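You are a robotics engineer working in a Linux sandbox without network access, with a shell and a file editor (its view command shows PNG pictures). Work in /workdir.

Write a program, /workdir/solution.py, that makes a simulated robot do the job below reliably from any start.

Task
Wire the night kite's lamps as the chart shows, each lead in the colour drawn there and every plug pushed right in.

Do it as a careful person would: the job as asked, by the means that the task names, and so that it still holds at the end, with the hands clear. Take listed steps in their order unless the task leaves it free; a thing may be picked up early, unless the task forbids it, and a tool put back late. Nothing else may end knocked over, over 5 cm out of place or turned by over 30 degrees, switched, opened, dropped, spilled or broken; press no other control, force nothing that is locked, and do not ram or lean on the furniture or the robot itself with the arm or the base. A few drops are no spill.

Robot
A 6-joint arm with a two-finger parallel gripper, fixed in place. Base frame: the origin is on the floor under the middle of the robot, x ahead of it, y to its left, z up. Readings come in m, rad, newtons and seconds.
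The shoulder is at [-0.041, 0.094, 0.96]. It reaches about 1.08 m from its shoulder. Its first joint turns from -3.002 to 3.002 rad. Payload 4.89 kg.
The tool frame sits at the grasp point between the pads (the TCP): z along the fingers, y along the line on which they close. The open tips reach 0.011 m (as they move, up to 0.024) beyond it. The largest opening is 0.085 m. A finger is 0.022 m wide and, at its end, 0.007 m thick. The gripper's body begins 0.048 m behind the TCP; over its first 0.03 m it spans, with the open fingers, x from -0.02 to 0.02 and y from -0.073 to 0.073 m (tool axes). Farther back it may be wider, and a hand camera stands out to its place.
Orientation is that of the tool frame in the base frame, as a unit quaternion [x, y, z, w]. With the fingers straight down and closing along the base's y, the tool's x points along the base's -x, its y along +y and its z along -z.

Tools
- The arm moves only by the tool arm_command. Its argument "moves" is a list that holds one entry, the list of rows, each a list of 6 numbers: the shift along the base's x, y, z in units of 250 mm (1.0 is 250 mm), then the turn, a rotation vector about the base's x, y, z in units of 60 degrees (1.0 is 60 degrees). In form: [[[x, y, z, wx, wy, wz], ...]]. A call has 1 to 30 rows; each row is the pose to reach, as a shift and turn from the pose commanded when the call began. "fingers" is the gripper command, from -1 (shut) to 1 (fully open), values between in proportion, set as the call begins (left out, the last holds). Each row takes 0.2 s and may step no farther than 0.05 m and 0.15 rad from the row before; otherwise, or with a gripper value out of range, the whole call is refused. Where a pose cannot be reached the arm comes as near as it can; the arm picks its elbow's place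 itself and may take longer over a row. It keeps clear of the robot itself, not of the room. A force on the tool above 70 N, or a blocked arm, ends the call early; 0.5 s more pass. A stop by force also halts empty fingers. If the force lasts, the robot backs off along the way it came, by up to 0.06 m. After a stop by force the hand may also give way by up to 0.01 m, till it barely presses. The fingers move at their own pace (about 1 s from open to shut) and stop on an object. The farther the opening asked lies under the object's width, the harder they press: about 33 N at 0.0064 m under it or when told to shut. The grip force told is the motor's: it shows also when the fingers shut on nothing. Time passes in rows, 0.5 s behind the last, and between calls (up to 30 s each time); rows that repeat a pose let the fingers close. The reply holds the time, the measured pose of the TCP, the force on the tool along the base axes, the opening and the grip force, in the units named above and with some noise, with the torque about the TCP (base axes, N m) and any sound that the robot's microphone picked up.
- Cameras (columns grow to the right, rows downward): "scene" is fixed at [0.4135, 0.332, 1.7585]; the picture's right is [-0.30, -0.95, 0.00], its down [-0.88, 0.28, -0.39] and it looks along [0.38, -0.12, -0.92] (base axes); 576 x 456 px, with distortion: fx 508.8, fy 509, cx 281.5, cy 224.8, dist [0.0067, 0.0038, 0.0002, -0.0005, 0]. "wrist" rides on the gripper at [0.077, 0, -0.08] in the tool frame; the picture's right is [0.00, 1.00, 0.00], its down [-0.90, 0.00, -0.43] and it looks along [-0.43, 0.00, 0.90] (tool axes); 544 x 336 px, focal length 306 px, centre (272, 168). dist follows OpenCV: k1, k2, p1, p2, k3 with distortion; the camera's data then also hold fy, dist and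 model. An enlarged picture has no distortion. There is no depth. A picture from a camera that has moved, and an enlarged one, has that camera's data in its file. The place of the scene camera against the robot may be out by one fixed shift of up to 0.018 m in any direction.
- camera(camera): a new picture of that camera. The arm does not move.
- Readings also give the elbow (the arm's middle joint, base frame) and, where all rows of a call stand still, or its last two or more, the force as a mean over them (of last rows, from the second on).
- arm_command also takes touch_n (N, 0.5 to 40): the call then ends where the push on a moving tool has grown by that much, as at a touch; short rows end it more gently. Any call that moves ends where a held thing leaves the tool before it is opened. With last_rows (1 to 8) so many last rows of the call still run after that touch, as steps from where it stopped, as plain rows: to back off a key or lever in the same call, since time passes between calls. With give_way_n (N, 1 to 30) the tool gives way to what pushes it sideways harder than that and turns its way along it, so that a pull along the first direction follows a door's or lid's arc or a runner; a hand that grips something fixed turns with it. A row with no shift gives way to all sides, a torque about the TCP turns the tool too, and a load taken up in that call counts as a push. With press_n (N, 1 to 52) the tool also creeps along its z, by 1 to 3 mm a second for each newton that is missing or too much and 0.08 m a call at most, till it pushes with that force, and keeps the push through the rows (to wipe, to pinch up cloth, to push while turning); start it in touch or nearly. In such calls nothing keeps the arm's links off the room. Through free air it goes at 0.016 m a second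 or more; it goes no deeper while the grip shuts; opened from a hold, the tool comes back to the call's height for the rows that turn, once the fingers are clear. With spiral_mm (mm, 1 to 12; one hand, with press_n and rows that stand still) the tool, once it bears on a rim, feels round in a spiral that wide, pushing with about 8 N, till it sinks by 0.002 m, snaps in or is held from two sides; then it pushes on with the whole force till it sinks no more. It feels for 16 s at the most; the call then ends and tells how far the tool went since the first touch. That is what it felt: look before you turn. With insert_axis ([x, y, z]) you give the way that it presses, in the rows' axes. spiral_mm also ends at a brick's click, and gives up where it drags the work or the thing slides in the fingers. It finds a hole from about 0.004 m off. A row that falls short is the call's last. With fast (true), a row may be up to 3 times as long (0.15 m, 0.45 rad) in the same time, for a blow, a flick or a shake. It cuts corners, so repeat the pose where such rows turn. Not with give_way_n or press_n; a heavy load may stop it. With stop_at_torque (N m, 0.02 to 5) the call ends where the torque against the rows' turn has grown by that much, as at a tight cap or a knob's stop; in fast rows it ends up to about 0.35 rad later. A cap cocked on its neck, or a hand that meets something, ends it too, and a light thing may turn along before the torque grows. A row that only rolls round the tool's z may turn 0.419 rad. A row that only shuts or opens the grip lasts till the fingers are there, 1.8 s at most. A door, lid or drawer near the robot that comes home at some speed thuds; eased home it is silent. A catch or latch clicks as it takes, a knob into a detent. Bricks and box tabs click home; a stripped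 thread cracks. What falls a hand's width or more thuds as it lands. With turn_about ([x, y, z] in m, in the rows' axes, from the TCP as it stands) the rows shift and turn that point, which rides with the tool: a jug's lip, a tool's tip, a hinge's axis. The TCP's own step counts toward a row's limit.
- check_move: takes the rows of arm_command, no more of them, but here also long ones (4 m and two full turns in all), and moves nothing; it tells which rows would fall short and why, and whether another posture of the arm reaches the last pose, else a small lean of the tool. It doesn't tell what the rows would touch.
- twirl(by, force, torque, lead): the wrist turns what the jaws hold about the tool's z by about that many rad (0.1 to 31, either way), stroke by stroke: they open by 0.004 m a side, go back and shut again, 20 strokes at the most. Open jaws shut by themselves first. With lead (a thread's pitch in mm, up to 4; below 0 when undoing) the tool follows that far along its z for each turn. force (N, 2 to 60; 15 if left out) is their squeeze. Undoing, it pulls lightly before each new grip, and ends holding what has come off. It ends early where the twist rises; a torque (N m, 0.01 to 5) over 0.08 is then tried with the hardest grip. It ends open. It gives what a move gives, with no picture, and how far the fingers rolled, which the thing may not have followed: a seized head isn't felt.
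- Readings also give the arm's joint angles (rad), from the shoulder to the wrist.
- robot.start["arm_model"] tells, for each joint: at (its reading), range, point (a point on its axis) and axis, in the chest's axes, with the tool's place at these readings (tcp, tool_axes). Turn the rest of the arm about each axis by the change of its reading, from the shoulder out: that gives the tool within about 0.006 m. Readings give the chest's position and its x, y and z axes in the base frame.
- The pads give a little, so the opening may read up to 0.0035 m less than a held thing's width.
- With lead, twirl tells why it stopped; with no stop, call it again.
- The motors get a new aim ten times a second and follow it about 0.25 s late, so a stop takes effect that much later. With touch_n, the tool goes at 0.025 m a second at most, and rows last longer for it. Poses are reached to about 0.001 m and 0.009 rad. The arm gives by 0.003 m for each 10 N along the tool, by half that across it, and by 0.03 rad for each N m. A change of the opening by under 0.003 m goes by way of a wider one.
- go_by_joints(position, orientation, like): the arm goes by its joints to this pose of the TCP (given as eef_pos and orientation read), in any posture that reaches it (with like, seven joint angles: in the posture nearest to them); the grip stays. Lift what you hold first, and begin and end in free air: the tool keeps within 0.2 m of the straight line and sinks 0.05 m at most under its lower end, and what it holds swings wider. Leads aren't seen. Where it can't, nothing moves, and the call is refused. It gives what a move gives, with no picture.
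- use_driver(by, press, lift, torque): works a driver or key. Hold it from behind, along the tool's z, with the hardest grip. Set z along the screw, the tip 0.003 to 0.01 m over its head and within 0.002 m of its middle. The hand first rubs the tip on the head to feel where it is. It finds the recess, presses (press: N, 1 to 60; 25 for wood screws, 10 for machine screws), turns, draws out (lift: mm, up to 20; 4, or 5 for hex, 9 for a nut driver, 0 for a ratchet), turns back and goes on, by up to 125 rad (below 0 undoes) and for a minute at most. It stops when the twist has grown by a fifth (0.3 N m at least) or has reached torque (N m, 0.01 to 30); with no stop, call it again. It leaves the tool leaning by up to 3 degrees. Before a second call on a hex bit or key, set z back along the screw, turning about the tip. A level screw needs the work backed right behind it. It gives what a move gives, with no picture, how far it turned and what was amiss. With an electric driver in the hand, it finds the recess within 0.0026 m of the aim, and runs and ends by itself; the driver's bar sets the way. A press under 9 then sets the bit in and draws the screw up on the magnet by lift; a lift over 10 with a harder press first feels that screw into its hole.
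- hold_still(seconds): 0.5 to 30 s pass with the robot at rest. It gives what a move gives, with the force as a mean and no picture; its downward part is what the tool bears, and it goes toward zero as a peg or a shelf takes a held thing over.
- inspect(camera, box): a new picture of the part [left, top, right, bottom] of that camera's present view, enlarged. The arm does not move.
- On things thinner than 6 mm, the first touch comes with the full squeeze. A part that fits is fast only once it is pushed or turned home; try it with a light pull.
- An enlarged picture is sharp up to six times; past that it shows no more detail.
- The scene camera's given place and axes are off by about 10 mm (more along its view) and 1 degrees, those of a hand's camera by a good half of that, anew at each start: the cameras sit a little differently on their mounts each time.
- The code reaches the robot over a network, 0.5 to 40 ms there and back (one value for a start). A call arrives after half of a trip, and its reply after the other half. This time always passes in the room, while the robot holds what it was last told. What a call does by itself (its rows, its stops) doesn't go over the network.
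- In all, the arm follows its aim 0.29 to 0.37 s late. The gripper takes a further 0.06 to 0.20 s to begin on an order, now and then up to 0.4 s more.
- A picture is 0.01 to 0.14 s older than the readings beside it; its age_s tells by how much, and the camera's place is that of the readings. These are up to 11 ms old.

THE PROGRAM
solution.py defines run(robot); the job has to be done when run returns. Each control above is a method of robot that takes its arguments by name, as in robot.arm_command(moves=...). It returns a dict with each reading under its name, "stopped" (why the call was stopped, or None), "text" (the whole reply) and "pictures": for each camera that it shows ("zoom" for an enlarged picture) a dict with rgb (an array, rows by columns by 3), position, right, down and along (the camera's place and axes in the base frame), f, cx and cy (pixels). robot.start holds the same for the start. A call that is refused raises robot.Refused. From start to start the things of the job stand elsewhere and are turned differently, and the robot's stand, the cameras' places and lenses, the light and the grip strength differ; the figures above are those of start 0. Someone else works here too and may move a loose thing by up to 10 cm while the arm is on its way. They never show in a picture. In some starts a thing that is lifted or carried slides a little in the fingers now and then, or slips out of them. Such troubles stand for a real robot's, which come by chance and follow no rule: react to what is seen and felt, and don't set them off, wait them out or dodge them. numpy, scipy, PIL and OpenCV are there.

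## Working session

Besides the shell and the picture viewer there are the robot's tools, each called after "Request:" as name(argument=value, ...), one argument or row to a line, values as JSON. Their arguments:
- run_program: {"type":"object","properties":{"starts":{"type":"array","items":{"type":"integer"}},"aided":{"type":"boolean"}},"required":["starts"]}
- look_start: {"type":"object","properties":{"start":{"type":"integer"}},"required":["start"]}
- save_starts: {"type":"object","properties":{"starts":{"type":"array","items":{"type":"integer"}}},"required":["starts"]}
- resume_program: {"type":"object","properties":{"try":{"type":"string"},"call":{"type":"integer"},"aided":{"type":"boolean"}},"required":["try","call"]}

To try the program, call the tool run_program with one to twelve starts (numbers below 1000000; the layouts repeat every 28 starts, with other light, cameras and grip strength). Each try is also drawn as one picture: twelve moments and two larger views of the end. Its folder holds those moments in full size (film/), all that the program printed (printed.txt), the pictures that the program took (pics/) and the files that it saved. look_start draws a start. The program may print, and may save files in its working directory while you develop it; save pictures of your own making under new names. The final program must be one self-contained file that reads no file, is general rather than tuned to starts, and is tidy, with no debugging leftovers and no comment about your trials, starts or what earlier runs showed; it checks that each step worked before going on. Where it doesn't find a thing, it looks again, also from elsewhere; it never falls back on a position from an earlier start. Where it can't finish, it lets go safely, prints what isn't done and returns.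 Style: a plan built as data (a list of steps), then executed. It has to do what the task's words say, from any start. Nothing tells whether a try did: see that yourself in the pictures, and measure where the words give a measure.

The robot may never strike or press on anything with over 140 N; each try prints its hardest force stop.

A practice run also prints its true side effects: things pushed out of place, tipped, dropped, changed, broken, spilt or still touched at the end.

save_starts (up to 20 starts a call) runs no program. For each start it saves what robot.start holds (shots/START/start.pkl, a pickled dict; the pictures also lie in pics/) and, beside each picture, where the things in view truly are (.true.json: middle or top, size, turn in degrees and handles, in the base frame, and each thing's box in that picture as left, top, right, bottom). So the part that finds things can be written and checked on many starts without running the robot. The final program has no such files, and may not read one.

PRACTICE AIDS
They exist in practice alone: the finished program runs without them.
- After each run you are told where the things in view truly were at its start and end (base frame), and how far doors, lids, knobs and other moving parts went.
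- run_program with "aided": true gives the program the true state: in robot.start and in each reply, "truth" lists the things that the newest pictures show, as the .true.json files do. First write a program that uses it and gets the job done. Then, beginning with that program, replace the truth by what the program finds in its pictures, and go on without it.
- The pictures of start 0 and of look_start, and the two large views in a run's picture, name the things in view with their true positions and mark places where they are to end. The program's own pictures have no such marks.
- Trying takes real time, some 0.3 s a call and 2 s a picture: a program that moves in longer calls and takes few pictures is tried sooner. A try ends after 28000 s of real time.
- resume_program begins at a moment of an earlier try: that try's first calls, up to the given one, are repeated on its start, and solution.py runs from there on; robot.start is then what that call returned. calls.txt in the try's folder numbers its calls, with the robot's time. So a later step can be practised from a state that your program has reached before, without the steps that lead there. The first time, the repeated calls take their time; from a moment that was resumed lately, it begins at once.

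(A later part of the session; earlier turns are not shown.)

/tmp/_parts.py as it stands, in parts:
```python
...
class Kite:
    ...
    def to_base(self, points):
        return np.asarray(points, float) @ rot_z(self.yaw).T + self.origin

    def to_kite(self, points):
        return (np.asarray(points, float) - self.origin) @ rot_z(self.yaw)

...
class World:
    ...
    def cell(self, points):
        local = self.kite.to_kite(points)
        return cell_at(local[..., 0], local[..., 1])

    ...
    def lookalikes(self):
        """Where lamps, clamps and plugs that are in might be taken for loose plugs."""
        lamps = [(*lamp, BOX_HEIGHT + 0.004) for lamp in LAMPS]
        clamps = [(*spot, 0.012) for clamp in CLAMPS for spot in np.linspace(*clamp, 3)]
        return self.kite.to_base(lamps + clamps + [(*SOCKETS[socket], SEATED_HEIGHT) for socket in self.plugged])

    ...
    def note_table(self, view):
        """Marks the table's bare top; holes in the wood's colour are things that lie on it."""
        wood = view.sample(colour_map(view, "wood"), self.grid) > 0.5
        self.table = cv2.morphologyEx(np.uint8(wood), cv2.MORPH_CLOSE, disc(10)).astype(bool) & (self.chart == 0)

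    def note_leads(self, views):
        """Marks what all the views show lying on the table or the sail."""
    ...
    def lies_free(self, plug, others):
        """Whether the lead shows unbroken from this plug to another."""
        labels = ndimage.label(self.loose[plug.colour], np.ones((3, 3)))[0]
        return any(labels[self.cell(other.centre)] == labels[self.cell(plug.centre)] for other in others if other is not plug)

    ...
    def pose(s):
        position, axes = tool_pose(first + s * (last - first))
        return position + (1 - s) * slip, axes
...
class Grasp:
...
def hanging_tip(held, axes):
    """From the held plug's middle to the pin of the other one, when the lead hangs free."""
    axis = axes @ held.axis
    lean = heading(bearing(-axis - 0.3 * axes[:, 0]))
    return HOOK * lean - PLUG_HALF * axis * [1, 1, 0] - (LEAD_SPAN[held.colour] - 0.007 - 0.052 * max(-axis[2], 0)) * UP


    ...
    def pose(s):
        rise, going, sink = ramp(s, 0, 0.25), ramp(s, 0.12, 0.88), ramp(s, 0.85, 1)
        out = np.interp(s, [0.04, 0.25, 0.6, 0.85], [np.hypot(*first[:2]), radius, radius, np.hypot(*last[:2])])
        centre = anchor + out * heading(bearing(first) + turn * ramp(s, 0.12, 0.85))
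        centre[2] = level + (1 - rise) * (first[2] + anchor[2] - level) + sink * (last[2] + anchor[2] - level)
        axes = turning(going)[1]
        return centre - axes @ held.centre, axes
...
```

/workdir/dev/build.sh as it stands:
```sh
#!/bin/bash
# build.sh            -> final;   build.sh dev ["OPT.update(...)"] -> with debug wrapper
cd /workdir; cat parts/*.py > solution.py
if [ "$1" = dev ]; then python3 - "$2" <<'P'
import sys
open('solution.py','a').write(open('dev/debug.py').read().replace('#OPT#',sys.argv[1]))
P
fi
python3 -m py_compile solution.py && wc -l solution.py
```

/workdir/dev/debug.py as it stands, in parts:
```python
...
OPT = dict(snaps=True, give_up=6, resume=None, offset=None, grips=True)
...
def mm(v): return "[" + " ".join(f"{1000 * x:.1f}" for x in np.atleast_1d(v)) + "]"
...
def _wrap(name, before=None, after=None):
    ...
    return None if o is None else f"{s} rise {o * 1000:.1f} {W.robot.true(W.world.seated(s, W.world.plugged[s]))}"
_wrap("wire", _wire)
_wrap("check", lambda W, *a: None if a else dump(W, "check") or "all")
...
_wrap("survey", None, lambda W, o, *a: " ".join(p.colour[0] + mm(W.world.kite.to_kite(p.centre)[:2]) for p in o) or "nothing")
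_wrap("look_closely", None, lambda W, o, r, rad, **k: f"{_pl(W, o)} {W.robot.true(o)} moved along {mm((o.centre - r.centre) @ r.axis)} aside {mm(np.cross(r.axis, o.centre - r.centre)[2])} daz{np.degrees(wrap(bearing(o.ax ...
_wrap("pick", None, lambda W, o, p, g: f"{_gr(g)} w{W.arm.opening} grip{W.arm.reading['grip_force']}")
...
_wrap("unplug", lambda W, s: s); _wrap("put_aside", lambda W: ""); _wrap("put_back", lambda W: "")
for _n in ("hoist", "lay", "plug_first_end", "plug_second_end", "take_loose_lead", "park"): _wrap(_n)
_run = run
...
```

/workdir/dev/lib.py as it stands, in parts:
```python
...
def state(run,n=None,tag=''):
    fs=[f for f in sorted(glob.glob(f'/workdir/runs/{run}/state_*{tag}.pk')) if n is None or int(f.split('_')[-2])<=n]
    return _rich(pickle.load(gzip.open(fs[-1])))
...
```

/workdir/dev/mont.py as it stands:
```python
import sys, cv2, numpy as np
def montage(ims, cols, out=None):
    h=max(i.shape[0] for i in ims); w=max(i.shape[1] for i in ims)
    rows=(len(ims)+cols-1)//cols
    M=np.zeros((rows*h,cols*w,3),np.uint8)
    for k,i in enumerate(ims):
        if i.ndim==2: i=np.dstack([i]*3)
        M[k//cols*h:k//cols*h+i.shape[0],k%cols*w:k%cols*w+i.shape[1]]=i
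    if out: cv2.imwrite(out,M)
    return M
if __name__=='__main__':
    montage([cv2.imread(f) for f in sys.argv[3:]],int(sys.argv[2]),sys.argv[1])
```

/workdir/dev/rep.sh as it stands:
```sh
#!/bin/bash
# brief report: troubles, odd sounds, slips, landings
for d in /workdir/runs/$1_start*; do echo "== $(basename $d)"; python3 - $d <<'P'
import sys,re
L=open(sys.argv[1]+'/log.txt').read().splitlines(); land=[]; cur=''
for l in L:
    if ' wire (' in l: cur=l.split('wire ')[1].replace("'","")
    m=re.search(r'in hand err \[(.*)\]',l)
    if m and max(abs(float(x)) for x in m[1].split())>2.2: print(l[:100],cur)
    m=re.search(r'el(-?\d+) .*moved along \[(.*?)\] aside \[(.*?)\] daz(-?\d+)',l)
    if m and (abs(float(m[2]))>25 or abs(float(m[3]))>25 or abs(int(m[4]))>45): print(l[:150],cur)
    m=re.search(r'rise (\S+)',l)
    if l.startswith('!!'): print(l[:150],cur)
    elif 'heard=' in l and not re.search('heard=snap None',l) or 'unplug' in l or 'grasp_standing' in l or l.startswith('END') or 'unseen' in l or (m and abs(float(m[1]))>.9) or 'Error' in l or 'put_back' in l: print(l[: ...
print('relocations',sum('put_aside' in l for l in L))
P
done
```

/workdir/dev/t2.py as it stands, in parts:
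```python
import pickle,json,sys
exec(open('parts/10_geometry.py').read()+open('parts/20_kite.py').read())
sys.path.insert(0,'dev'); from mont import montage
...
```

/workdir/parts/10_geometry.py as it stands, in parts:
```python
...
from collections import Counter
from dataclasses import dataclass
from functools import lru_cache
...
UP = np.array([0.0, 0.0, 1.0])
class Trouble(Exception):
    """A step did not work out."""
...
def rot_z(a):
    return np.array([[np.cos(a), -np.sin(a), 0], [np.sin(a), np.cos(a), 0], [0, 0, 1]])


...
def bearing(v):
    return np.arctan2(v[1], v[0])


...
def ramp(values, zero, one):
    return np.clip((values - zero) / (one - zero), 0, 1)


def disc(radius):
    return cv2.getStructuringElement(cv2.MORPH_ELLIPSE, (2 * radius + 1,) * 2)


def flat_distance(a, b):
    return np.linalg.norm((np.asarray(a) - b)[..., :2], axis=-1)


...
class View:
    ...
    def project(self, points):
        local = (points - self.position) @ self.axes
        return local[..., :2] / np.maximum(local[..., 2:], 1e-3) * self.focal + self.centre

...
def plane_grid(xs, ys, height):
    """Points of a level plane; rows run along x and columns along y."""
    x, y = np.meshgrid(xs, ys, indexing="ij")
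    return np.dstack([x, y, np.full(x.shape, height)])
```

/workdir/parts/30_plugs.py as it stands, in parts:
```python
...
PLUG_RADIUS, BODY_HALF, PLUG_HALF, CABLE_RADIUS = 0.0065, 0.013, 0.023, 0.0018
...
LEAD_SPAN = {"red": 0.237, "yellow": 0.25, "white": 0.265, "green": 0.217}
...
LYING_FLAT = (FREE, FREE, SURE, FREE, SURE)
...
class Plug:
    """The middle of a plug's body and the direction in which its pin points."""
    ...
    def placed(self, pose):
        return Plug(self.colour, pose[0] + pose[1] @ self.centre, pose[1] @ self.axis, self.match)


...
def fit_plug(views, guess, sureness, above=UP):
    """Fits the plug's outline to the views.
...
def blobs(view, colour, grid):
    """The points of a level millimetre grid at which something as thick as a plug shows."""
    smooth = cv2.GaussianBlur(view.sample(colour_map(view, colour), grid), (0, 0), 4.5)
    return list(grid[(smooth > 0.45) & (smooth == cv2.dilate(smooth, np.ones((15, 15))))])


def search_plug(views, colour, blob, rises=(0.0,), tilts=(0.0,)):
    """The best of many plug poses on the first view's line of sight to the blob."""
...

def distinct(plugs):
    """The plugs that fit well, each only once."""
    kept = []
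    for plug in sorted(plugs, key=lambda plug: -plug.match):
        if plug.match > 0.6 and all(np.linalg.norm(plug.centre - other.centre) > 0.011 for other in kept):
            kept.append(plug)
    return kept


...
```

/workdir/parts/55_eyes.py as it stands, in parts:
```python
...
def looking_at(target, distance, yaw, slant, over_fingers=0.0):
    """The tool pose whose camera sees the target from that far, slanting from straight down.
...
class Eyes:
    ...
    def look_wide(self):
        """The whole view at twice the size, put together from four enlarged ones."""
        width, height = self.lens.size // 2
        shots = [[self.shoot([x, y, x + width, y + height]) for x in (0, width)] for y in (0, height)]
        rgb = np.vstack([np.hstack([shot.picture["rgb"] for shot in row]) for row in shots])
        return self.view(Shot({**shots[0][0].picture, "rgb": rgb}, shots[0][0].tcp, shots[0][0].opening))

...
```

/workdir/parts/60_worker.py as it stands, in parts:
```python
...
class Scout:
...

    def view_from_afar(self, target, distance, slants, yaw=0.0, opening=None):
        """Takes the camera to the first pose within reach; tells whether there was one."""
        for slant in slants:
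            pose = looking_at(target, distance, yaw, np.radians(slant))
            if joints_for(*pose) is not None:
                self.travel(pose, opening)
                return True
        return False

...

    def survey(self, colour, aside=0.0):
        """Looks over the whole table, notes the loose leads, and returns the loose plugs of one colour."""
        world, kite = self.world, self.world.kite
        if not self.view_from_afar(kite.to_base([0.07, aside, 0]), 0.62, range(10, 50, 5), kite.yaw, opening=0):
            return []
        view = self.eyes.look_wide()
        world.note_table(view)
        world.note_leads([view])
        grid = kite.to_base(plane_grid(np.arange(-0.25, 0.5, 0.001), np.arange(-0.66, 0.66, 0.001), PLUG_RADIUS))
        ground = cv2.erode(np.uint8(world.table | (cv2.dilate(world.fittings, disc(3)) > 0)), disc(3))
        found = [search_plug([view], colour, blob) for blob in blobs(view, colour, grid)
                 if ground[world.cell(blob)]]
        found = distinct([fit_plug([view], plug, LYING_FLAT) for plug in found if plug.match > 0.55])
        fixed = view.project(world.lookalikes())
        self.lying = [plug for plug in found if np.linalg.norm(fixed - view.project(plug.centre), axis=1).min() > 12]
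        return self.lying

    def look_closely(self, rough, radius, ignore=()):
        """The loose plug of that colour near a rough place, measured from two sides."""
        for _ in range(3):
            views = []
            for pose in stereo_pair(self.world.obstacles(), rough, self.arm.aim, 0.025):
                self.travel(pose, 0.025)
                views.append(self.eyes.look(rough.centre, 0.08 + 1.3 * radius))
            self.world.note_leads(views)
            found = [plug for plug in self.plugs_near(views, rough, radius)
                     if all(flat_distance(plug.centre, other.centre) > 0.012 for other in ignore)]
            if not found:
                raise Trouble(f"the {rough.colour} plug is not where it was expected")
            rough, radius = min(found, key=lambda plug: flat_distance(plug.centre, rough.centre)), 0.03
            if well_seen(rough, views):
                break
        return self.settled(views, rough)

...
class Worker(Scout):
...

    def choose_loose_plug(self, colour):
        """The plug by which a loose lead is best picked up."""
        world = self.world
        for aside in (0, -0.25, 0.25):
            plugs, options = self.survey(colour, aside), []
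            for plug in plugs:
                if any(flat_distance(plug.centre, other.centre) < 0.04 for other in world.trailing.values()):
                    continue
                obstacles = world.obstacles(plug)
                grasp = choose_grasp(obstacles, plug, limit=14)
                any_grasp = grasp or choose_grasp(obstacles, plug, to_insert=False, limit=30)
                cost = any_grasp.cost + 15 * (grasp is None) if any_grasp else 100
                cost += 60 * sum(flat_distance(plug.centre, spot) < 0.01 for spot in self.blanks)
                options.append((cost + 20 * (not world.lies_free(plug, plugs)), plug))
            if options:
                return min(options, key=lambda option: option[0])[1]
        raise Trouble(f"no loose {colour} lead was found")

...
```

Request:
run_program(
  starts=[0,20,6,21],
  aided=true,
)

```text
start 0: the program ran to its end; ended at 89 s after 44 calls; force stops 0; side effects: none; picture: runs/018_start0/film.png
truly, at the start (base frame, m): red lead middle [0.894, 0.061, 0.742]; red plug middle [0.875, 0.13, 0.746], turned 138.0 degrees; red plug middle [0.917, 0.129, 0.746], turned 75.0 degrees; yellow lead middle [0.754, 0.607, 0.742]; yellow plug middle [0.769, 0.544, 0.746], turned 19.0 degrees; yellow plug middle [0.81, 0.551, 0.746], turned -178.0 degrees; white lead middle [0.739, -0.027, 0.742]; white plug middle [0.686, 0.032, 0.746], turned -169.0 degrees; white plug middle [0.724, 0.05, 0.746], turned 67.0 degrees; white lead middle [0.858, 0.628, 0.742]; white plug middle [0.883, 0.553, 0.746], turned 73.0 degrees; white plug middle [0.918, 0.576, 0.746], turned -162.0 degrees; green lead middle [0.819, 0.006, 0.742]; green plug middle [0.81, 0.072, 0.746], turned 150.0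 degrees; green plug middle [0.851, 0.064, 0.746], turned 14.0 degrees; green lead middle [0.745, 0.717, 0.742]
truly, at the end (base frame, m): red lead middle [0.894, 0.061, 0.742]; red plug middle [0.875, 0.13, 0.746], turned 138.0 degrees; red plug middle [0.917, 0.129, 0.746], turned 75.0 degrees; yellow lead middle [0.754, 0.607, 0.742]; yellow plug middle [0.769, 0.544, 0.746], turned 19.0 degrees; yellow plug middle [0.81, 0.551, 0.746], turned -178.0 degrees; white lead middle [0.859, 0.285, 0.771]; white plug middle [0.933, 0.192, 0.747], turned -147.0 degrees; white plug middle [0.781, 0.314, 0.775], turned 0.0 degrees; white lead middle [0.858, 0.628, 0.742]; white plug middle [0.883, 0.553, 0.746], turned 73.0 degrees; white plug middle [0.918, 0.576, 0.746], turned -162.0 degrees; green lead middle [0.819, 0.006, 0.742]; green plug middle [0.81, 0.072, 0.746], turned 149.0 degrees; green plug middle [0.851, 0.064, 0.746], turned 14.0 degrees; green lead middle [0.745, 0.717, 0.742]
^^^^
  File "solution.py", line 1737, in g
    try: out = f(W, *a, **k)
               ~^^^^^^^^^^^^
  File "solution.py", line 1539, in plug_second_end
    plug = self.look_closely(world.trailing[anchor], 0.08 if self.mishaps[anchor] == 1 else 0.14, self.lying)
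  File "solution.py", line 1744, in g
    r = after(W, out, *a, **k)
TypeError: <lambda>() takes 4 positional arguments but 5 were given

start 20: the program ran to its end; ended at 152 s after 81 calls; force stops 0; side effects: none; picture: runs/018_start20/film.png
truly, at the start (base frame, m): red lead middle [0.82, 0.024, 0.742]; red plug middle [0.786, 0.088, 0.746], turned 151.0 degrees; red plug middle [0.828, 0.095, 0.746], turned 101.0 degrees; yellow lead middle [0.725, 0.604, 0.742]; yellow plug middle [0.707, 0.529, 0.746], turned 17.0 degrees; yellow plug middle [0.748, 0.531, 0.746], turned 163.0 degrees; white lead middle [0.672, 0.062, 0.742]; white plug middle [0.674, 0.131, 0.746], turned 168.0 degrees; white plug middle [0.716, 0.132, 0.746], turned 13.0 degrees; white lead middle [0.745, 0.761, 0.742]; white plug middle [0.762, 0.684, 0.746], turned 68.0 degrees; white plug middle [0.799, 0.704, 0.746], turned -167.0 degrees; green lead middle [0.679, -0.03, 0.742]; green plug middle [0.682, 0.036, 0.746], turned 156.0 degrees; green plug middle [0.721, 0.021, 0.746], turned 2.0 degrees; green lead middle [0.801, 0.585, 0.742]
truly, at the end (base frame, m): red lead middle [0.82, 0.024, 0.742]; red plug middle [0.786, 0.088, 0.746], turned 151.0 degrees; red plug middle [0.828, 0.095, 0.746], turned 101.0 degrees; yellow lead middle [0.725, 0.604, 0.742]; yellow plug middle [0.707, 0.529, 0.746], turned 17.0 degrees; yellow plug middle [0.748, 0.531, 0.746], turned 163.0 degrees; white lead middle [0.675, 0.237, 0.766]; white plug middle [0.681, 0.314, 0.775], turned -81.0 degrees; white plug middle [0.723, 0.127, 0.747], turned 43.0 degrees; white lead middle [0.745, 0.761, 0.742]; white plug middle [0.762, 0.684, 0.746], turned 68.0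 degrees; white plug middle [0.799, 0.704, 0.746], turned -167.0 degrees; green lead middle [0.679, -0.032, 0.742]; green plug middle [0.681, 0.033, 0.747], turned 133.0 degrees; green plug middle [0.721, 0.021, 0.746], turned -11.0 degrees; green lead middle [0.801, 0.585, 0.742]
Trouble with the white lead from B to right IN: the white plug is not where it was expected
Trouble with the white lead from B to right IN: the white plug is not where it was expected
Trouble with the white lead from B to right IN: the white plug is not where it was expected
^^^^
  File "solution.py", line 1737, in g
    try: out = f(W, *a, **k)
               ~^^^^^^^^^^^^
  File "solution.py", line 1539, in plug_second_end
    plug = self.look_closely(world.trailing[anchor], 0.08 if self.mishaps[anchor] == 1 else 0.14, self.lying)
  File "solution.py", line 1744, in g
    r = after(W, out, *a, **k)
TypeError: <lambda>() takes 4 positional arguments but 5 were given

start 6: the program ran to its end; ended at 86 s after 44 calls; force stops 0; side effects: none; picture: runs/018_start6/film.png
truly, at the start (base frame, m): red lead middle [0.948, -0.071, 0.742]; red plug middle [0.908, -0.012, 0.746], turned 157.0 degrees; red plug middle [0.948, 0.001, 0.746], turned 107.0 degrees; yellow lead middle [0.575, 0.606, 0.742]; yellow plug middle [0.595, 0.532, 0.746], turned 46.0 degrees; yellow plug middle [0.631, 0.554, 0.746], turned -168.0 degrees; white lead middle [0.73, -0.019, 0.742]; white plug middle [0.683, 0.044, 0.746], turned -173.0 degrees; white plug middle [0.722, 0.059, 0.746], turned 61.0 degrees; white lead middle [0.798, 0.675, 0.742]; white plug middle [0.795, 0.596, 0.746], turned 50.0 degrees; white plug middle [0.836, 0.606, 0.746], turned 179.0 degrees; green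 lead middle [0.784, 0.015, 0.742]; green plug middle [0.785, 0.081, 0.746], turned 140.0 degrees; green plug middle [0.825, 0.067, 0.746], turned 5.0 degrees; green lead middle [0.762, 0.555, 0.742]
truly, at the end (base frame, m): red lead middle [0.948, -0.071, 0.742]; yellow lead middle [0.575, 0.606, 0.742]; yellow plug middle [0.595, 0.532, 0.746], turned 46.0 degrees; yellow plug middle [0.631, 0.554, 0.746], turned -168.0 degrees; white lead middle [0.689, 0.178, 0.772]; white plug middle [0.681, 0.264, 0.775], turned -51.0 degrees; white plug middle [0.719, 0.059, 0.747], turned 11.0 degrees; white lead middle [0.798, 0.675, 0.742]; white plug middle [0.795, 0.596, 0.746], turned 50.0 degrees; white plug middle [0.836, 0.606, 0.746], turned 179.0 degrees; green lead middle [0.784, 0.015, 0.742]; green plug middle [0.785, 0.081, 0.746], turned 140.0 degrees; green plug middle [0.825, 0.067, 0.746], turned 5.0 degrees; green lead middle [0.762, 0.555, 0.742]; green plug middle [0.731, 0.496, 0.746], turned 12.0 degrees; green plug middle [0.773, 0.489, 0.746], turned 151.0 degrees
^^^^
  File "solution.py", line 1737, in g
    try: out = f(W, *a, **k)
               ~^^^^^^^^^^^^
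  File "solution.py", line 1539, in plug_second_end
    plug = self.look_closely(world.trailing[anchor], 0.08 if self.mishaps[anchor] == 1 else 0.14, self.lying)
  File "solution.py", line 1744, in g
    r = after(W, out, *a, **k)
TypeError: <lambda>() takes 4 positional arguments but 5 were given

start 21: the program ran to its end; ended at 86 s after 44 calls; force stops 0; side effects: none; picture: runs/018_start21/film.png
truly, at the start (base frame, m): red lead middle [0.638, -0.073, 0.742]; red plug middle [0.611, -0.005, 0.746], turned 162.0 degrees; red plug middle [0.653, -0.006, 0.746], turned 27.0 degrees; yellow lead middle [0.521, 0.589, 0.742]; yellow plug middle [0.495, 0.518, 0.746], turned 11.0 degrees; yellow plug middle [0.537, 0.515, 0.746], turned 157.0 degrees; white lead middle [0.534, -0.072, 0.742]; white plug middle [0.523, 0.006, 0.746], turned 157.0 degrees; white plug middle [0.564, 0.001, 0.746], turned 33.0 degrees; white lead middle [0.68, 0.506, 0.742]; white plug middle [0.628, 0.447, 0.746], turned 13.0 degrees; white plug middle [0.665, 0.428, 0.746], turned 138.0 degrees; green lead middle [0.595, -0.183, 0.742]; green plug middle [0.584, -0.117, 0.746], turned 153.0 degrees; green plug middle [0.626, -0.124, 0.746], turned -1.0 degrees; green lead middle [0.655, 0.608, 0.742]
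truly, at the end (base frame, m): red lead middle [0.638, -0.073, 0.742]; red plug middle [0.611, -0.005, 0.747], turned 161.0 degrees; red plug middle [0.652, -0.006, 0.746], turned 21.0 degrees; yellow lead middle [0.521, 0.589, 0.742]; yellow plug middle [0.495, 0.518, 0.746], turned 11.0 degrees; yellow plug middle [0.537, 0.515, 0.746], turned 157.0 degrees; white lead middle [0.64, 0.158, 0.767]; white plug middle [0.669, 0.043, 0.747], turned -172.0 degrees; white plug middle [0.581, 0.214, 0.775], turned -20.0 degrees; white lead middle [0.68, 0.506, 0.742]; white plug middle [0.628, 0.447, 0.746], turned 13.0 degrees; white plug middle [0.665, 0.428, 0.746], turned 138.0 degrees; green lead middle [0.599, -0.183, 0.742]; green plug middle [0.609, -0.122, 0.747], turned -12.0 degrees; green plug middle [0.627, -0.124, 0.746], turned 29.0 degrees; green lead middle [0.655, 0.608, 0.742]
^^^^
  File "solution.py", line 1737, in g
    try: out = f(W, *a, **k)
               ~^^^^^^^^^^^^
  File "solution.py", line 1539, in plug_second_end
    plug = self.look_closely(world.trailing[anchor], 0.08 if self.mishaps[anchor] == 1 else 0.14, self.lying)
  File "solution.py", line 1744, in g
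    r = after(W, out, *a, **k)
TypeError: <lambda>() takes 4 positional arguments but 5 were given
```

```bash
cd /workdir; dev/rep.sh 018
```

```text
== 018_start0
TypeError: <lambda>() takes 4 positional arguments but 5 were given
END real 102 in calls 76 sim 86.7 plugged 1 troubles 0
relocations 0
== 018_start20
!! #43 look_closely: the white plug is not where it was expected (white, B, right IN)
!! #51 look_closely: the white plug is not where it was expected (white, B, right IN)
!! #59 look_closely: the white plug is not where it was expected (white, B, right IN)
#63 t110 r139 unplug B
#63 t110 r139 grasp_standing ('B',)
      #68 heard=pop None F=[-0.5, 0.7, -0.1] w=0.013 
TypeError: <lambda>() takes 4 positional arguments but 5 were given
END real 187 in calls 154 sim 151.0 plugged 1 troubles 3
relocations 0
== 018_start21
TypeError: <lambda>() takes 4 positional arguments but 5 were given
END real 95 in calls 72 sim 83.8 plugged 1 troubles 0
relocations 0
== 018_start6
TypeError: <lambda>() takes 4 positional arguments but 5 were given
END real 96 in calls 70 sim 84.5 plugged 1 troubles 0
relocations 0
```

```bash
cd /workdir && sed -i 's/lambda W, o, r, rad, \*\*k: f"{_pl/lambda W, o, r, *a: f"{_pl/' dev/debug.py && cut -c1-170 runs/018_start20/log.txt | head -12; grep -h layout runs/018_start{21,6,0}/log.txt; python3 - <<'E'
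exec(open('/workdir/dev/lib.py').read())
ims=[]
for n in (43,51):
    st=state('018_start20',n,'trouble'); ims+=[v.rgb[...,::-1].copy() for v in st['extra']['views'][-2:]]
ims+=[cv2.imread(sorted(glob.glob(f'runs/018_start{s}/snap*'))[-1]) for s in (21,6)]
montage([cv2.resize(i,(480,320)) for i in ims],3,'v/a.png')
E
```

```text
   #14 find_kite -> [681.1 330.0 739.7] mount [1.9 -0.6 5.6 -1.4 -0.7 -2.9]
#17 t28 r33 wire ('white', 'B', 'right IN')
   #22 survey -> w[-6.5 -200.2] w[35.4 -200.1] w[81.8 354.0] w[118.7 373.9]
   #26 look_closely -> white [-6.9 -199.3 6.5] az90 el0 m0.85 err [-0.1 -0.3 0.2] moved along [0.9] aside [0.4] daz0
   #31 pick -> phi40 yaw-90 open25 cost0.0 w0.0126 grip29.1
   layout B yaw-40 way-75 cost3.4
   #35 in hand err [0.1 -0.2 -0.5]
   #36 push_home -> B yaw-40 off [0.1 -0.2 -0.6]
!! #43 look_closely: the white plug is not where it was expected
#44 t84 r106 recover held=False anchor=None w=0.0243
#47 t88 r113 wire ('white', 'B', 'right IN')
!! #51 look_closely: the white plug is not where it was expected
   layout B yaw-20 way-60 cost3.6
   layout B yaw-50 way-82 cost7.2
   layout B yaw0 way-38 cost3.7
```

View /workdir/v/a.png

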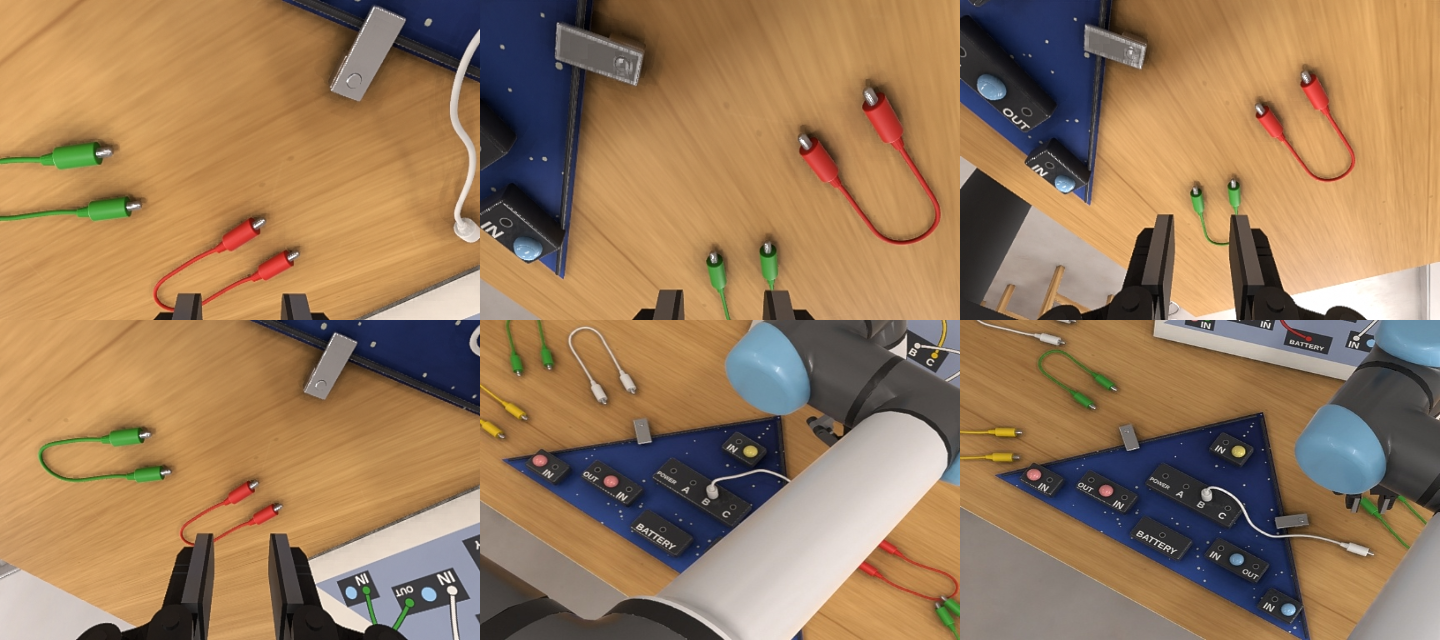

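```bash
cd /workdir && ls runs/018_start20/film; python3 - <<'E'
exec(open('/workdir/dev/lib.py').read())
fs=sorted(glob.glob(f'runs/018_start20/snap*'))[:2]+sorted(glob.glob(f'runs/018_start21/snap*'))[:1]+sorted(glob.glob('runs/018_start20/film/*'))[4:7]
montage([cv2.resize(cv2.imread(i),(520,410)) for i in fs],3,'v/a.png')
E
```

```text
00_0s.png
01_8s.png
02_20s.png
03_38s.png
04_59s.png
05_70s.png
06_77s.png
07_90s.png
08_104s.png
09_122s.png
10_141s.png
11_152s.png
```

View /workdir/v/a.png

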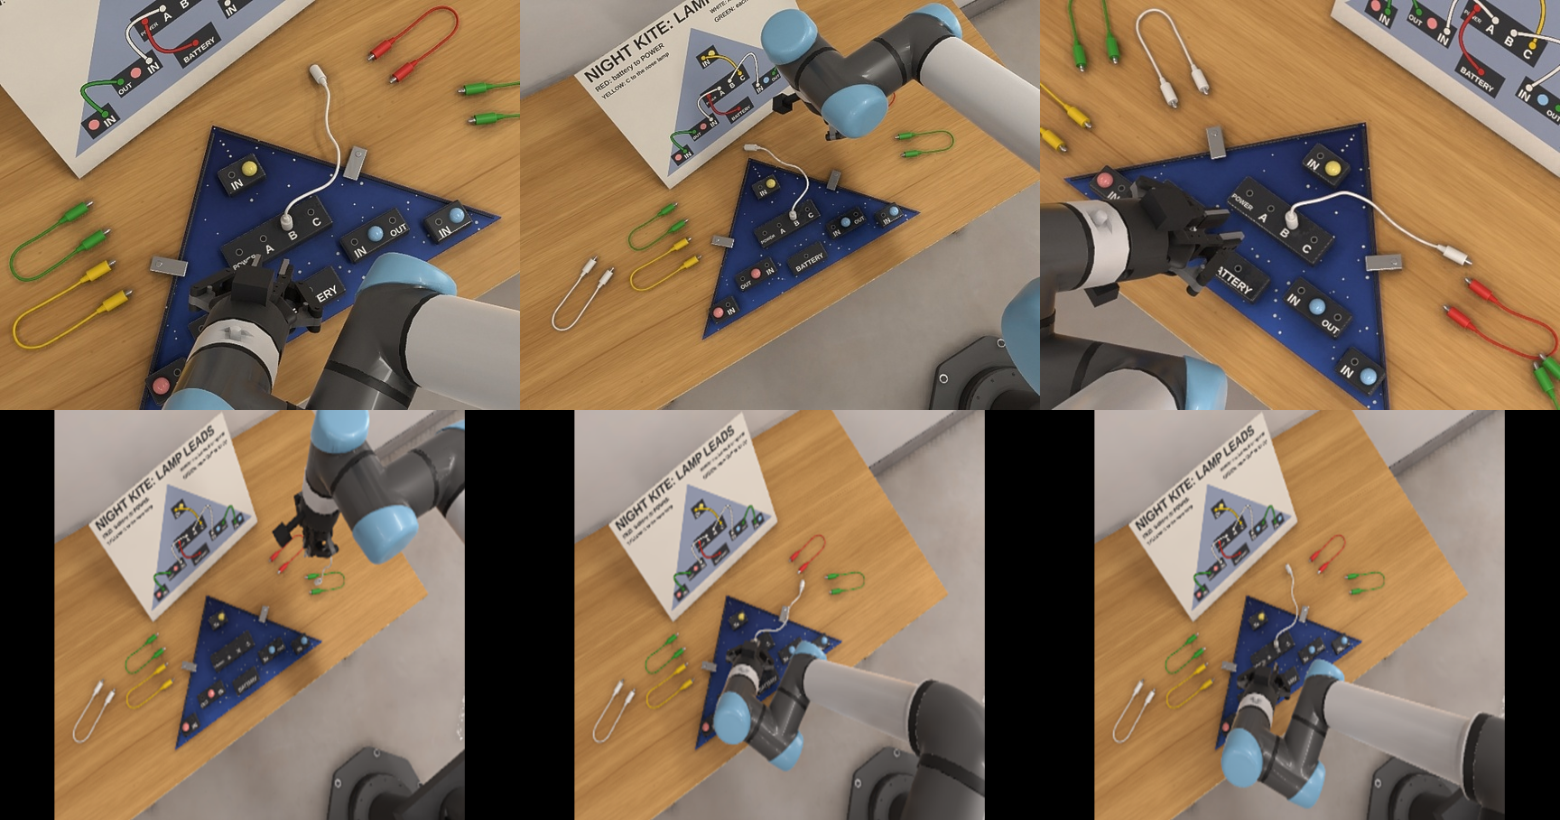

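```bash
cd /workdir
python3 - <<'E'
def sub(f,a,b):
    s=open(f).read(); assert a in s,(f,a); open(f,'w').write(s.replace(a,b,1))
def cut(f,a,b,new):
    s=open(f).read(); i=s.index(a); j=s.index(b,i) if b else len(s); open(f,'w').write(s[:i]+new+s[j:])
k='parts/60_worker.py'
sub(k,'def view_from_afar(self, target, distance, slants, yaw=0.0, opening=None):','def view_from_afar(self, target, distance, slants, yaw=0.0, opening=None, over_fingers=0.0):')
sub(k,'looking_at(target, distance, yaw, np.radians(slant))','looking_at(target, distance, yaw, np.radians(slant), over_fingers)')
cut(k,'    def survey','    def look_closely','''    def survey(self, colour, aside=0.0):
        """Looks over the whole table, notes the loose leads, and returns what may be loose plugs of one colour."""
        world, kite = self.world, self.world.kite
        if not self.view_from_afar(kite.to_base([0.06, aside, 0]), 0.62, range(5, 50, 5), kite.yaw, 0, 0.08):
            return []
        view = self.eyes.look_wide()
        world.note_table(view)
        world.note_leads([view])
        grid = kite.to_base(plane_grid(np.arange(-0.25, 0.5, 0.001), np.arange(-0.66, 0.66, 0.001), PLUG_RADIUS))
        ground = cv2.erode(np.uint8(world.table | (cv2.dilate(world.fittings, disc(3)) > 0)), disc(3))
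        fixed = view.project(world.lookalikes())
        found = [search_plug([view], colour, blob) for blob in blobs(view, colour, grid)
                 if ground[world.cell(blob)] and np.linalg.norm(fixed - view.project(blob), axis=1).min() > 11]
        return distinct([fit_plug([view], plug, LYING_FLAT) for plug in found if plug.match > 0.4], least=0.45)

''')
sub('parts/30_plugs.py','def distinct(plugs):','def distinct(plugs, least=0.6):')
sub('parts/30_plugs.py','plug.match > 0.6 and all','plug.match > least and all')
sub(k,'''            plugs, options = self.survey(colour, aside), []
            for plug in plugs:''','''            self.lying, options = self.survey(colour, aside), []
            for plug in self.lying:''')
sub(k,'''                cost += 60 * sum(flat_distance(plug.centre, spot) < 0.01 for spot in self.blanks)
                options.append((cost + 20 * (not world.lies_free(plug, plugs)), plug))
''','''                options.append((cost + self.doubt(plug) + 20 * (not world.lies_free(plug, self.lying)), plug))
''')
sub(k,'    def choose_loose_plug','''    def doubt(self, plug):
        """What speaks against a plug seen from afar: a poor fit, and earlier tries in vain at that place."""
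        return 100 * ramp(plug.match, 0.72, 0.45) + 60 * sum(flat_distance(plug.centre, spot) < 0.01
                                                              for spot in self.blanks)

    def find_trailing(self, anchor):
        """The free plug of the lead that is plugged into the anchor; it may have rolled a long way."""
        expected, socket = self.world.trailing[anchor], self.world.kite.socket(anchor)
        if self.mishaps[anchor] == 1:
            with suppress(Trouble):
                return self.look_closely(expected, 0.07, self.lying)
        for aside in (0, np.copysign(0.2, self.world.kite.to_kite(expected.centre)[1])):
            plugs = [plug for plug in self.survey(expected.colour, aside)
                     if flat_distance(plug.centre, socket) < LEAD_SPAN[plug.colour] - 0.02
                     and all(flat_distance(plug.centre, other.centre) > 0.012 for other in self.lying)]
            if plugs:
                rough = min(plugs, key=lambda plug: self.doubt(plug) + 50 * flat_distance(plug.centre, expected.centre))
                self.blanks.append(rough.centre)
                return self.look_closely(rough, 0.06, self.lying)
        raise Trouble(f"the {expected.colour} lead's second plug was not found")

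    def choose_loose_plug''')
sub(k,'''        plug = self.look_closely(world.trailing[anchor], 0.08 if self.mishaps[anchor] == 1 else 0.14, self.lying)
        world.trailing[anchor] = plug
''','''        plug = world.trailing[anchor] = self.find_trailing(anchor)
''')
sub('parts/10_geometry.py','from dataclasses','from contextlib import suppress\nfrom dataclasses')
d='dev/debug.py'
sub(d,'_wrap("wire", _wire)','''def _others(W, near):
    W.robot.camera(camera="scene"); R = W.robot
    c = [np.array(t["centre"]) for t in R.truth if t["name"] == near.colour + " plug"]
    return min(c, key=lambda p: np.linalg.norm(p - near.centre), default=np.zeros(3))
def _hang(W, o, goal, *a, **k):
    if len(k.get("load", ())) and OPT.get("hang", 1):
        out = []
        for dt in (1.0, 0.5):
            W.robot.hold_still(seconds=dt); pose = W.arm.pose; h = W.held.placed(pose); tip = h.centre + hanging_tip(W.held, pose[1]) + PLUG_HALF * UP
            lean = bearing((tip - h.centre)); out.append(mm((_others(W, Plug(h.colour, tip, UP)) - tip) @ rot_z(lean)))
        return f"hang {h.colour} el{np.degrees(np.arcsin(h.axis[2])):.0f} " + " ".join(out)
_wrap("travel", None, _hang)
def _landed(W, o, *a):
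    p = list(W.world.trailing.values())[-1]; R = W.robot
    c = min([np.array(t["centre"]) for t in R.truth if t["name"] == p.colour + " plug"], key=lambda c: np.linalg.norm(c - p.centre), default=np.zeros(3))
    return "landed " + mm((c - p.centre) @ rot_z(bearing(p.axis)))
_wrap("plug_first_end", None, _landed); _wrap("find_trailing")
_wrap("wire", _wire)''')
sub(d,'"lay", "plug_first_end", ','"lay", ')
E
dev/build.sh dev
```

```text
1832 solution.py
```

Request:
run_program(
  starts=[0,20,6,21],
  aided=true,
)

```text
start 0: the program ran to its end; ended at 820 s after 414 calls; force stops 0; side effects: none; picture: runs/019_start0/film.png
truly, at the start (base frame, m): red lead middle [0.894, 0.061, 0.742]; red plug middle [0.875, 0.13, 0.746], turned 138.0 degrees; red plug middle [0.917, 0.129, 0.746], turned 75.0 degrees; yellow lead middle [0.754, 0.607, 0.742]; yellow plug middle [0.769, 0.544, 0.746], turned 19.0 degrees; yellow plug middle [0.81, 0.551, 0.746], turned -178.0 degrees; white lead middle [0.739, -0.027, 0.742]; white plug middle [0.686, 0.032, 0.746], turned -169.0 degrees; white plug middle [0.724, 0.05, 0.746], turned 67.0 degrees; white lead middle [0.858, 0.628, 0.742]; white plug middle [0.883, 0.553, 0.746], turned 73.0 degrees; white plug middle [0.918, 0.576, 0.746], turned -162.0 degrees; green lead middle [0.819, 0.006, 0.742]; green plug middle [0.81, 0.072, 0.746], turned 150.0 degrees; green plug middle [0.851, 0.064, 0.746], turned 14.0 degrees; green lead middle [0.745, 0.717, 0.742]
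truly, at the end (base frame, m): red lead middle [0.748, 0.376, 0.811]; red plug middle [0.781, 0.378, 0.775], turned -3.0 degrees; yellow lead middle [0.845, 0.298, 0.8]; yellow plug middle [0.869, 0.341, 0.775], turned 121.0 degrees; yellow plug middle [0.781, 0.282, 0.775], turned -55.0 degrees; white lead middle [0.782, 0.272, 0.791]; white plug middle [0.781, 0.314, 0.775], turned -1.0 degrees; white lead middle [0.858, 0.628, 0.742]; white plug middle [0.883, 0.553, 0.746], turned 73.0 degrees; white plug middle [0.918, 0.576, 0.746], turned -162.0 degrees; green lead middle [0.737, 0.478, 0.815]; green plug middle [0.695, 0.502, 0.775], turned 64.0 degrees; wiring chart middle [1.132, 0.314, 0.873], turned -74.0 degrees
Trouble with the white lead from A to left IN: the white plug can't be grasped
Trouble with the white lead from A to left IN: the white plug can't be grasped
Trouble with the white lead from A to left IN: the white plug is not where it was expected
Trouble with the white lead from A to left IN: the white plug can't be grasped
Trouble with the white lead from A to left IN: the white plug can't be grasped
Trouble with the white lead from A to left IN: the white plug can't be grasped
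gave up

start 20: the program ran to its end; ended at 923 s after 389 calls; force stops 0; side effects: none; picture: runs/019_start20/film.png
truly, at the start (base frame, m): red lead middle [0.82, 0.024, 0.742]; red plug middle [0.786, 0.088, 0.746], turned 151.0 degrees; red plug middle [0.828, 0.095, 0.746], turned 101.0 degrees; yellow lead middle [0.725, 0.604, 0.742]; yellow plug middle [0.707, 0.529, 0.746], turned 17.0 degrees; yellow plug middle [0.748, 0.531, 0.746], turned 163.0 degrees; white lead middle [0.672, 0.062, 0.742]; white plug middle [0.674, 0.131, 0.746], turned 168.0 degrees; white plug middle [0.716, 0.132, 0.746], turned 13.0 degrees; white lead middle [0.745, 0.761, 0.742]; white plug middle [0.762, 0.684, 0.746], turned 68.0 degrees; white plug middle [0.799, 0.704, 0.746], turned -167.0 degrees; green lead middle [0.679, -0.03, 0.742]; green plug middle [0.682, 0.036, 0.746], turned 156.0 degrees; green plug middle [0.721, 0.021, 0.746], turned 2.0 degrees; green lead middle [0.801, 0.585, 0.742]
truly, at the end (base frame, m): red lead middle [0.637, 0.383, 0.807]; red plug middle [0.681, 0.378, 0.775], turned 84.0 degrees; red plug middle [0.601, 0.33, 0.775], turned -11.0 degrees; yellow lead middle [0.738, 0.297, 0.79]; yellow plug middle [0.769, 0.341, 0.775], turned 92.0 degrees; yellow plug middle [0.681, 0.282, 0.775], turned -58.0 degrees; white lead middle [0.679, 0.262, 0.792]; white plug middle [0.681, 0.314, 0.775], turned -41.0 degrees; white plug middle [0.624, 0.255, 0.776], turned 55.0 degrees; white lead middle [0.677, 0.356, 0.804]; white plug middle [0.624, 0.403, 0.776], turned 40.0 degrees; white plug middle [0.681, 0.346, 0.775], turned 95.0 degrees; green lead middle [0.6, 0.187, 0.832]; green plug middle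 [0.624, 0.204, 0.775], turned 19.0 degrees; green plug middle [0.595, 0.158, 0.775], turned -179.0 degrees; green lead middle [0.634, 0.478, 0.814]
All leads are wired as the chart shows.

start 6: the program ran to its end; ended at 774 s after 365 calls; force stops 0; side effects: none; picture: runs/019_start6/film.png
truly, at the start (base frame, m): red lead middle [0.948, -0.071, 0.742]; red plug middle [0.908, -0.012, 0.746], turned 157.0 degrees; red plug middle [0.948, 0.001, 0.746], turned 107.0 degrees; yellow lead middle [0.575, 0.606, 0.742]; yellow plug middle [0.595, 0.532, 0.746], turned 46.0 degrees; yellow plug middle [0.631, 0.554, 0.746], turned -168.0 degrees; white lead middle [0.73, -0.019, 0.742]; white plug middle [0.683, 0.044, 0.746], turned -173.0 degrees; white plug middle [0.722, 0.059, 0.746], turned 61.0 degrees; white lead middle [0.798, 0.675, 0.742]; white plug middle [0.795, 0.596, 0.746], turned 50.0 degrees; white plug middle [0.836, 0.606, 0.746], turned 179.0 degrees; green lead middle [0.784, 0.015, 0.742]; green plug middle [0.785, 0.081, 0.746], turned 140.0 degrees; green plug middle [0.825, 0.067, 0.746], turned 5.0 degrees; green lead middle [0.762, 0.555, 0.742]
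truly, at the end (base frame, m): red lead middle [0.65, 0.324, 0.816]; red plug middle [0.681, 0.328, 0.775], turned -15.0 degrees; red plug middle [0.601, 0.28, 0.775], turned -44.0 degrees; yellow lead middle [0.572, 0.604, 0.742]; yellow plug middle [0.595, 0.532, 0.747], turned 67.0 degrees; yellow plug middle [0.618, 0.546, 0.747], turned -175.0 degrees; white lead middle [0.681, 0.217, 0.794]; white plug middle [0.624, 0.206, 0.775], turned 95.0 degrees; white plug middle [0.681, 0.264, 0.775], turned -49.0 degrees; white lead middle [0.645, 0.299, 0.785]; white plug middle [0.624, 0.354, 0.775], turned 77.0 degrees; white plug middle [0.681, 0.296, 0.775], turned 93.0 degrees; green lead middle [0.599, 0.137, 0.831]; green plug middle [0.624, 0.154, 0.775], turned 19.0 degrees; green plug middle [0.595, 0.108, 0.775], turned -157.0 degrees; green lead middle [0.601, 0.423, 0.832]
Trouble with the yellow lead from C to nose IN: the yellow plug can't be grasped
Trouble with the yellow lead from C to nose IN: the yellow plug can't be grasped
Trouble with the yellow lead from C to nose IN: the yellow plug can't be grasped
Trouble with the yellow lead from C to nose IN: the yellow plug can't be grasped
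Trouble with the yellow lead from C to nose IN: the yellow plug can't be grasped
Trouble with the yellow lead from C to nose IN: the yellow plug can't be grasped
gave up

start 21: the program ran to its end; ended at 728 s after 367 calls; force stops 0; side effects: none; picture: runs/019_start21/film.png
truly, at the start (base frame, m): red lead middle [0.638, -0.073, 0.742]; red plug middle [0.611, -0.005, 0.746], turned 162.0 degrees; red plug middle [0.653, -0.006, 0.746], turned 27.0 degrees; yellow lead middle [0.521, 0.589, 0.742]; yellow plug middle [0.495, 0.518, 0.746], turned 11.0 degrees; yellow plug middle [0.537, 0.515, 0.746], turned 157.0 degrees; white lead middle [0.534, -0.072, 0.742]; white plug middle [0.523, 0.006, 0.746], turned 157.0 degrees; white plug middle [0.564, 0.001, 0.746], turned 33.0 degrees; white lead middle [0.68, 0.506, 0.742]; white plug middle [0.628, 0.447, 0.746], turned 13.0 degrees; white plug middle [0.665, 0.428, 0.746], turned 138.0 degrees; green lead middle [0.595, -0.183, 0.742]; green plug middle [0.584, -0.117, 0.746], turned 153.0 degrees; green plug middle [0.626, -0.124, 0.746], turned -1.0 degrees; green lead middle [0.655, 0.608, 0.742]
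truly, at the end (base frame, m): red lead middle [0.552, 0.261, 0.795]; red plug middle [0.501, 0.23, 0.775], turned 26.0 degrees; red plug middle [0.581, 0.278, 0.775], turned -11.0 degrees; yellow lead middle [0.64, 0.194, 0.793]; yellow plug middle [0.669, 0.24, 0.775], turned 104.0 degrees; yellow plug middle [0.581, 0.182, 0.775], turned -57.0 degrees; white lead middle [0.58, 0.171, 0.789]; white plug middle [0.524, 0.156, 0.775], turned 96.0 degrees; white plug middle [0.581, 0.214, 0.775], turned -20.0 degrees; white lead middle [0.549, 0.263, 0.785]; white plug middle [0.581, 0.246, 0.775], turned 173.0 degrees; white plug middle [0.524, 0.305, 0.775], turned 126.0 degrees; green lead middle [0.509, 0.082, 0.834]; green plug middle [0.524, 0.104, 0.775], turned 25.0 degrees; green plug middle [0.495, 0.058, 0.775], turned -98.0 degrees; green lead middle [0.536, 0.378, 0.82]
All leads are wired as the chart shows.
```

```bash
cd /workdir; dev/rep.sh 019
```

```text
== 019_start0
   #47 look_closely -> white [135.0 -159.0 6.5] az-62 el0 m0.82 err [0.3 0.5 -1.0] moved along [-8.8] aside [-30.8] daz-24 (white, B, right IN)
!! #77 take_loose_lead: the white plug can't be grasped (white, A, left IN)
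!! #98 take_loose_lead: the white plug can't be grasped (white, A, left IN)
!! #111 look_closely: the white plug is not where it was expected (white, A, left IN)
   #139 in hand err [-0.1 -1.0 3.8] (yellow, C, nose IN)
      #140 heard=None row 8: touch F=[-0.3, -1.4, 1.6] w=0.0127 
      #141 heard=snap stopped in row 3: it sank and bears again, or is held from two sides; the commanded pose i F=[1.9, -0.9, 0.9] w=0.0127 [-0.0004, 0.0006, -0.0071]
   #156 in hand err [0.3 1.2 3.3] (yellow, C, nose IN)
   #313 look_closely -> green [3.5 226.5 12.1] az104 el-25 m0.88 err ? moved along [-38.9] aside [-17.1] daz37 (green, left OUT, left tip IN)
!! #367 take_loose_lead: the white plug can't be grasped (white, A, left IN)
!! #388 take_loose_lead: the white plug can't be grasped (white, A, left IN)
!! #409 take_loose_lead: the white plug can't be grasped (white, A, left IN)
END real 1214 in calls 987 sim 819.5 plugged 10 troubles 6
relocations 1
== 019_start20
!! #47 look_closely: the white plug is not where it was expected (white, B, right IN)
   #57 look_closely -> white [65.7 96.3 9.2] az112 el-6 m0.85 err [-0.0 0.2 1.1] moved along [24.7] aside [49.6] daz13 (white, B, right IN)
   #65 in hand err [0.1 2.4 0.4] (white, B, right IN)
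!! #130 look_closely: the white plug is not where it was expected (white, A, left IN)
   #178 in hand err [-0.4 -0.5 4.6] (yellow, C, nose IN)
   #350 look_closely -> green [18.5 211.1 6.5] az99 el-0 m0.88 err ? moved along [-43.6] aside [-23.1] daz39 (green, left OUT, left tip IN)
END real 2080 in calls 900 sim 922.9 plugged 12 troubles 2
relocations 2
== 019_start21
   #128 in hand err [-0.5 3.4 0.2] (yellow, C, nose IN)
   #217 in hand err [-0.3 -0.1 3.8] (green, right OUT, right tip IN)
   #299 look_closely -> green [35.4 209.5 11.1] az79 el-25 m0.92 err ? moved along [-30.6] aside [-6.1] daz34 (green, left OUT, left tip IN)
   #323 look_at_seat -> nose IN rise 1.1 err [-0.0 1.2 -0.1]
#323 t678 r1050 grasp_standing ('nose IN', np.float64(0.0011000000000000025))
      #328 heard=None row 4: touch F=[-1.2, 0.2, -0.4] w=0.0129 
END real 1125 in calls 962 sim 728.0 plugged 12 troubles 0
relocations 1
== 019_start6
!! #138 take_loose_lead: the yellow plug can't be grasped (yellow, C, nose IN)
!! #151 take_loose_lead: the yellow plug can't be grasped (yellow, C, nose IN)
!! #164 take_loose_lead: the yellow plug can't be grasped (yellow, C, nose IN)
   #190 in hand err [-0.2 0.0 3.1] (red, POWER, BATTERY)
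   #198 look_closely -> red [123.5 130.0 6.5] az55 el0 m0.90 err [0.1 -0.6 -0.6] moved along [-27.1] aside [-9.7] daz18 (red, POWER, BATTERY)
!! #334 take_loose_lead: the yellow plug can't be grasped (yellow, C, nose IN)
!! #347 take_loose_lead: the yellow plug can't be grasped (yellow, C, nose IN)
!! #360 take_loose_lead: the yellow plug can't be grasped (yellow, C, nose IN)
END real 1138 in calls 935 sim 773.5 plugged 10 troubles 6
relocations 1
```

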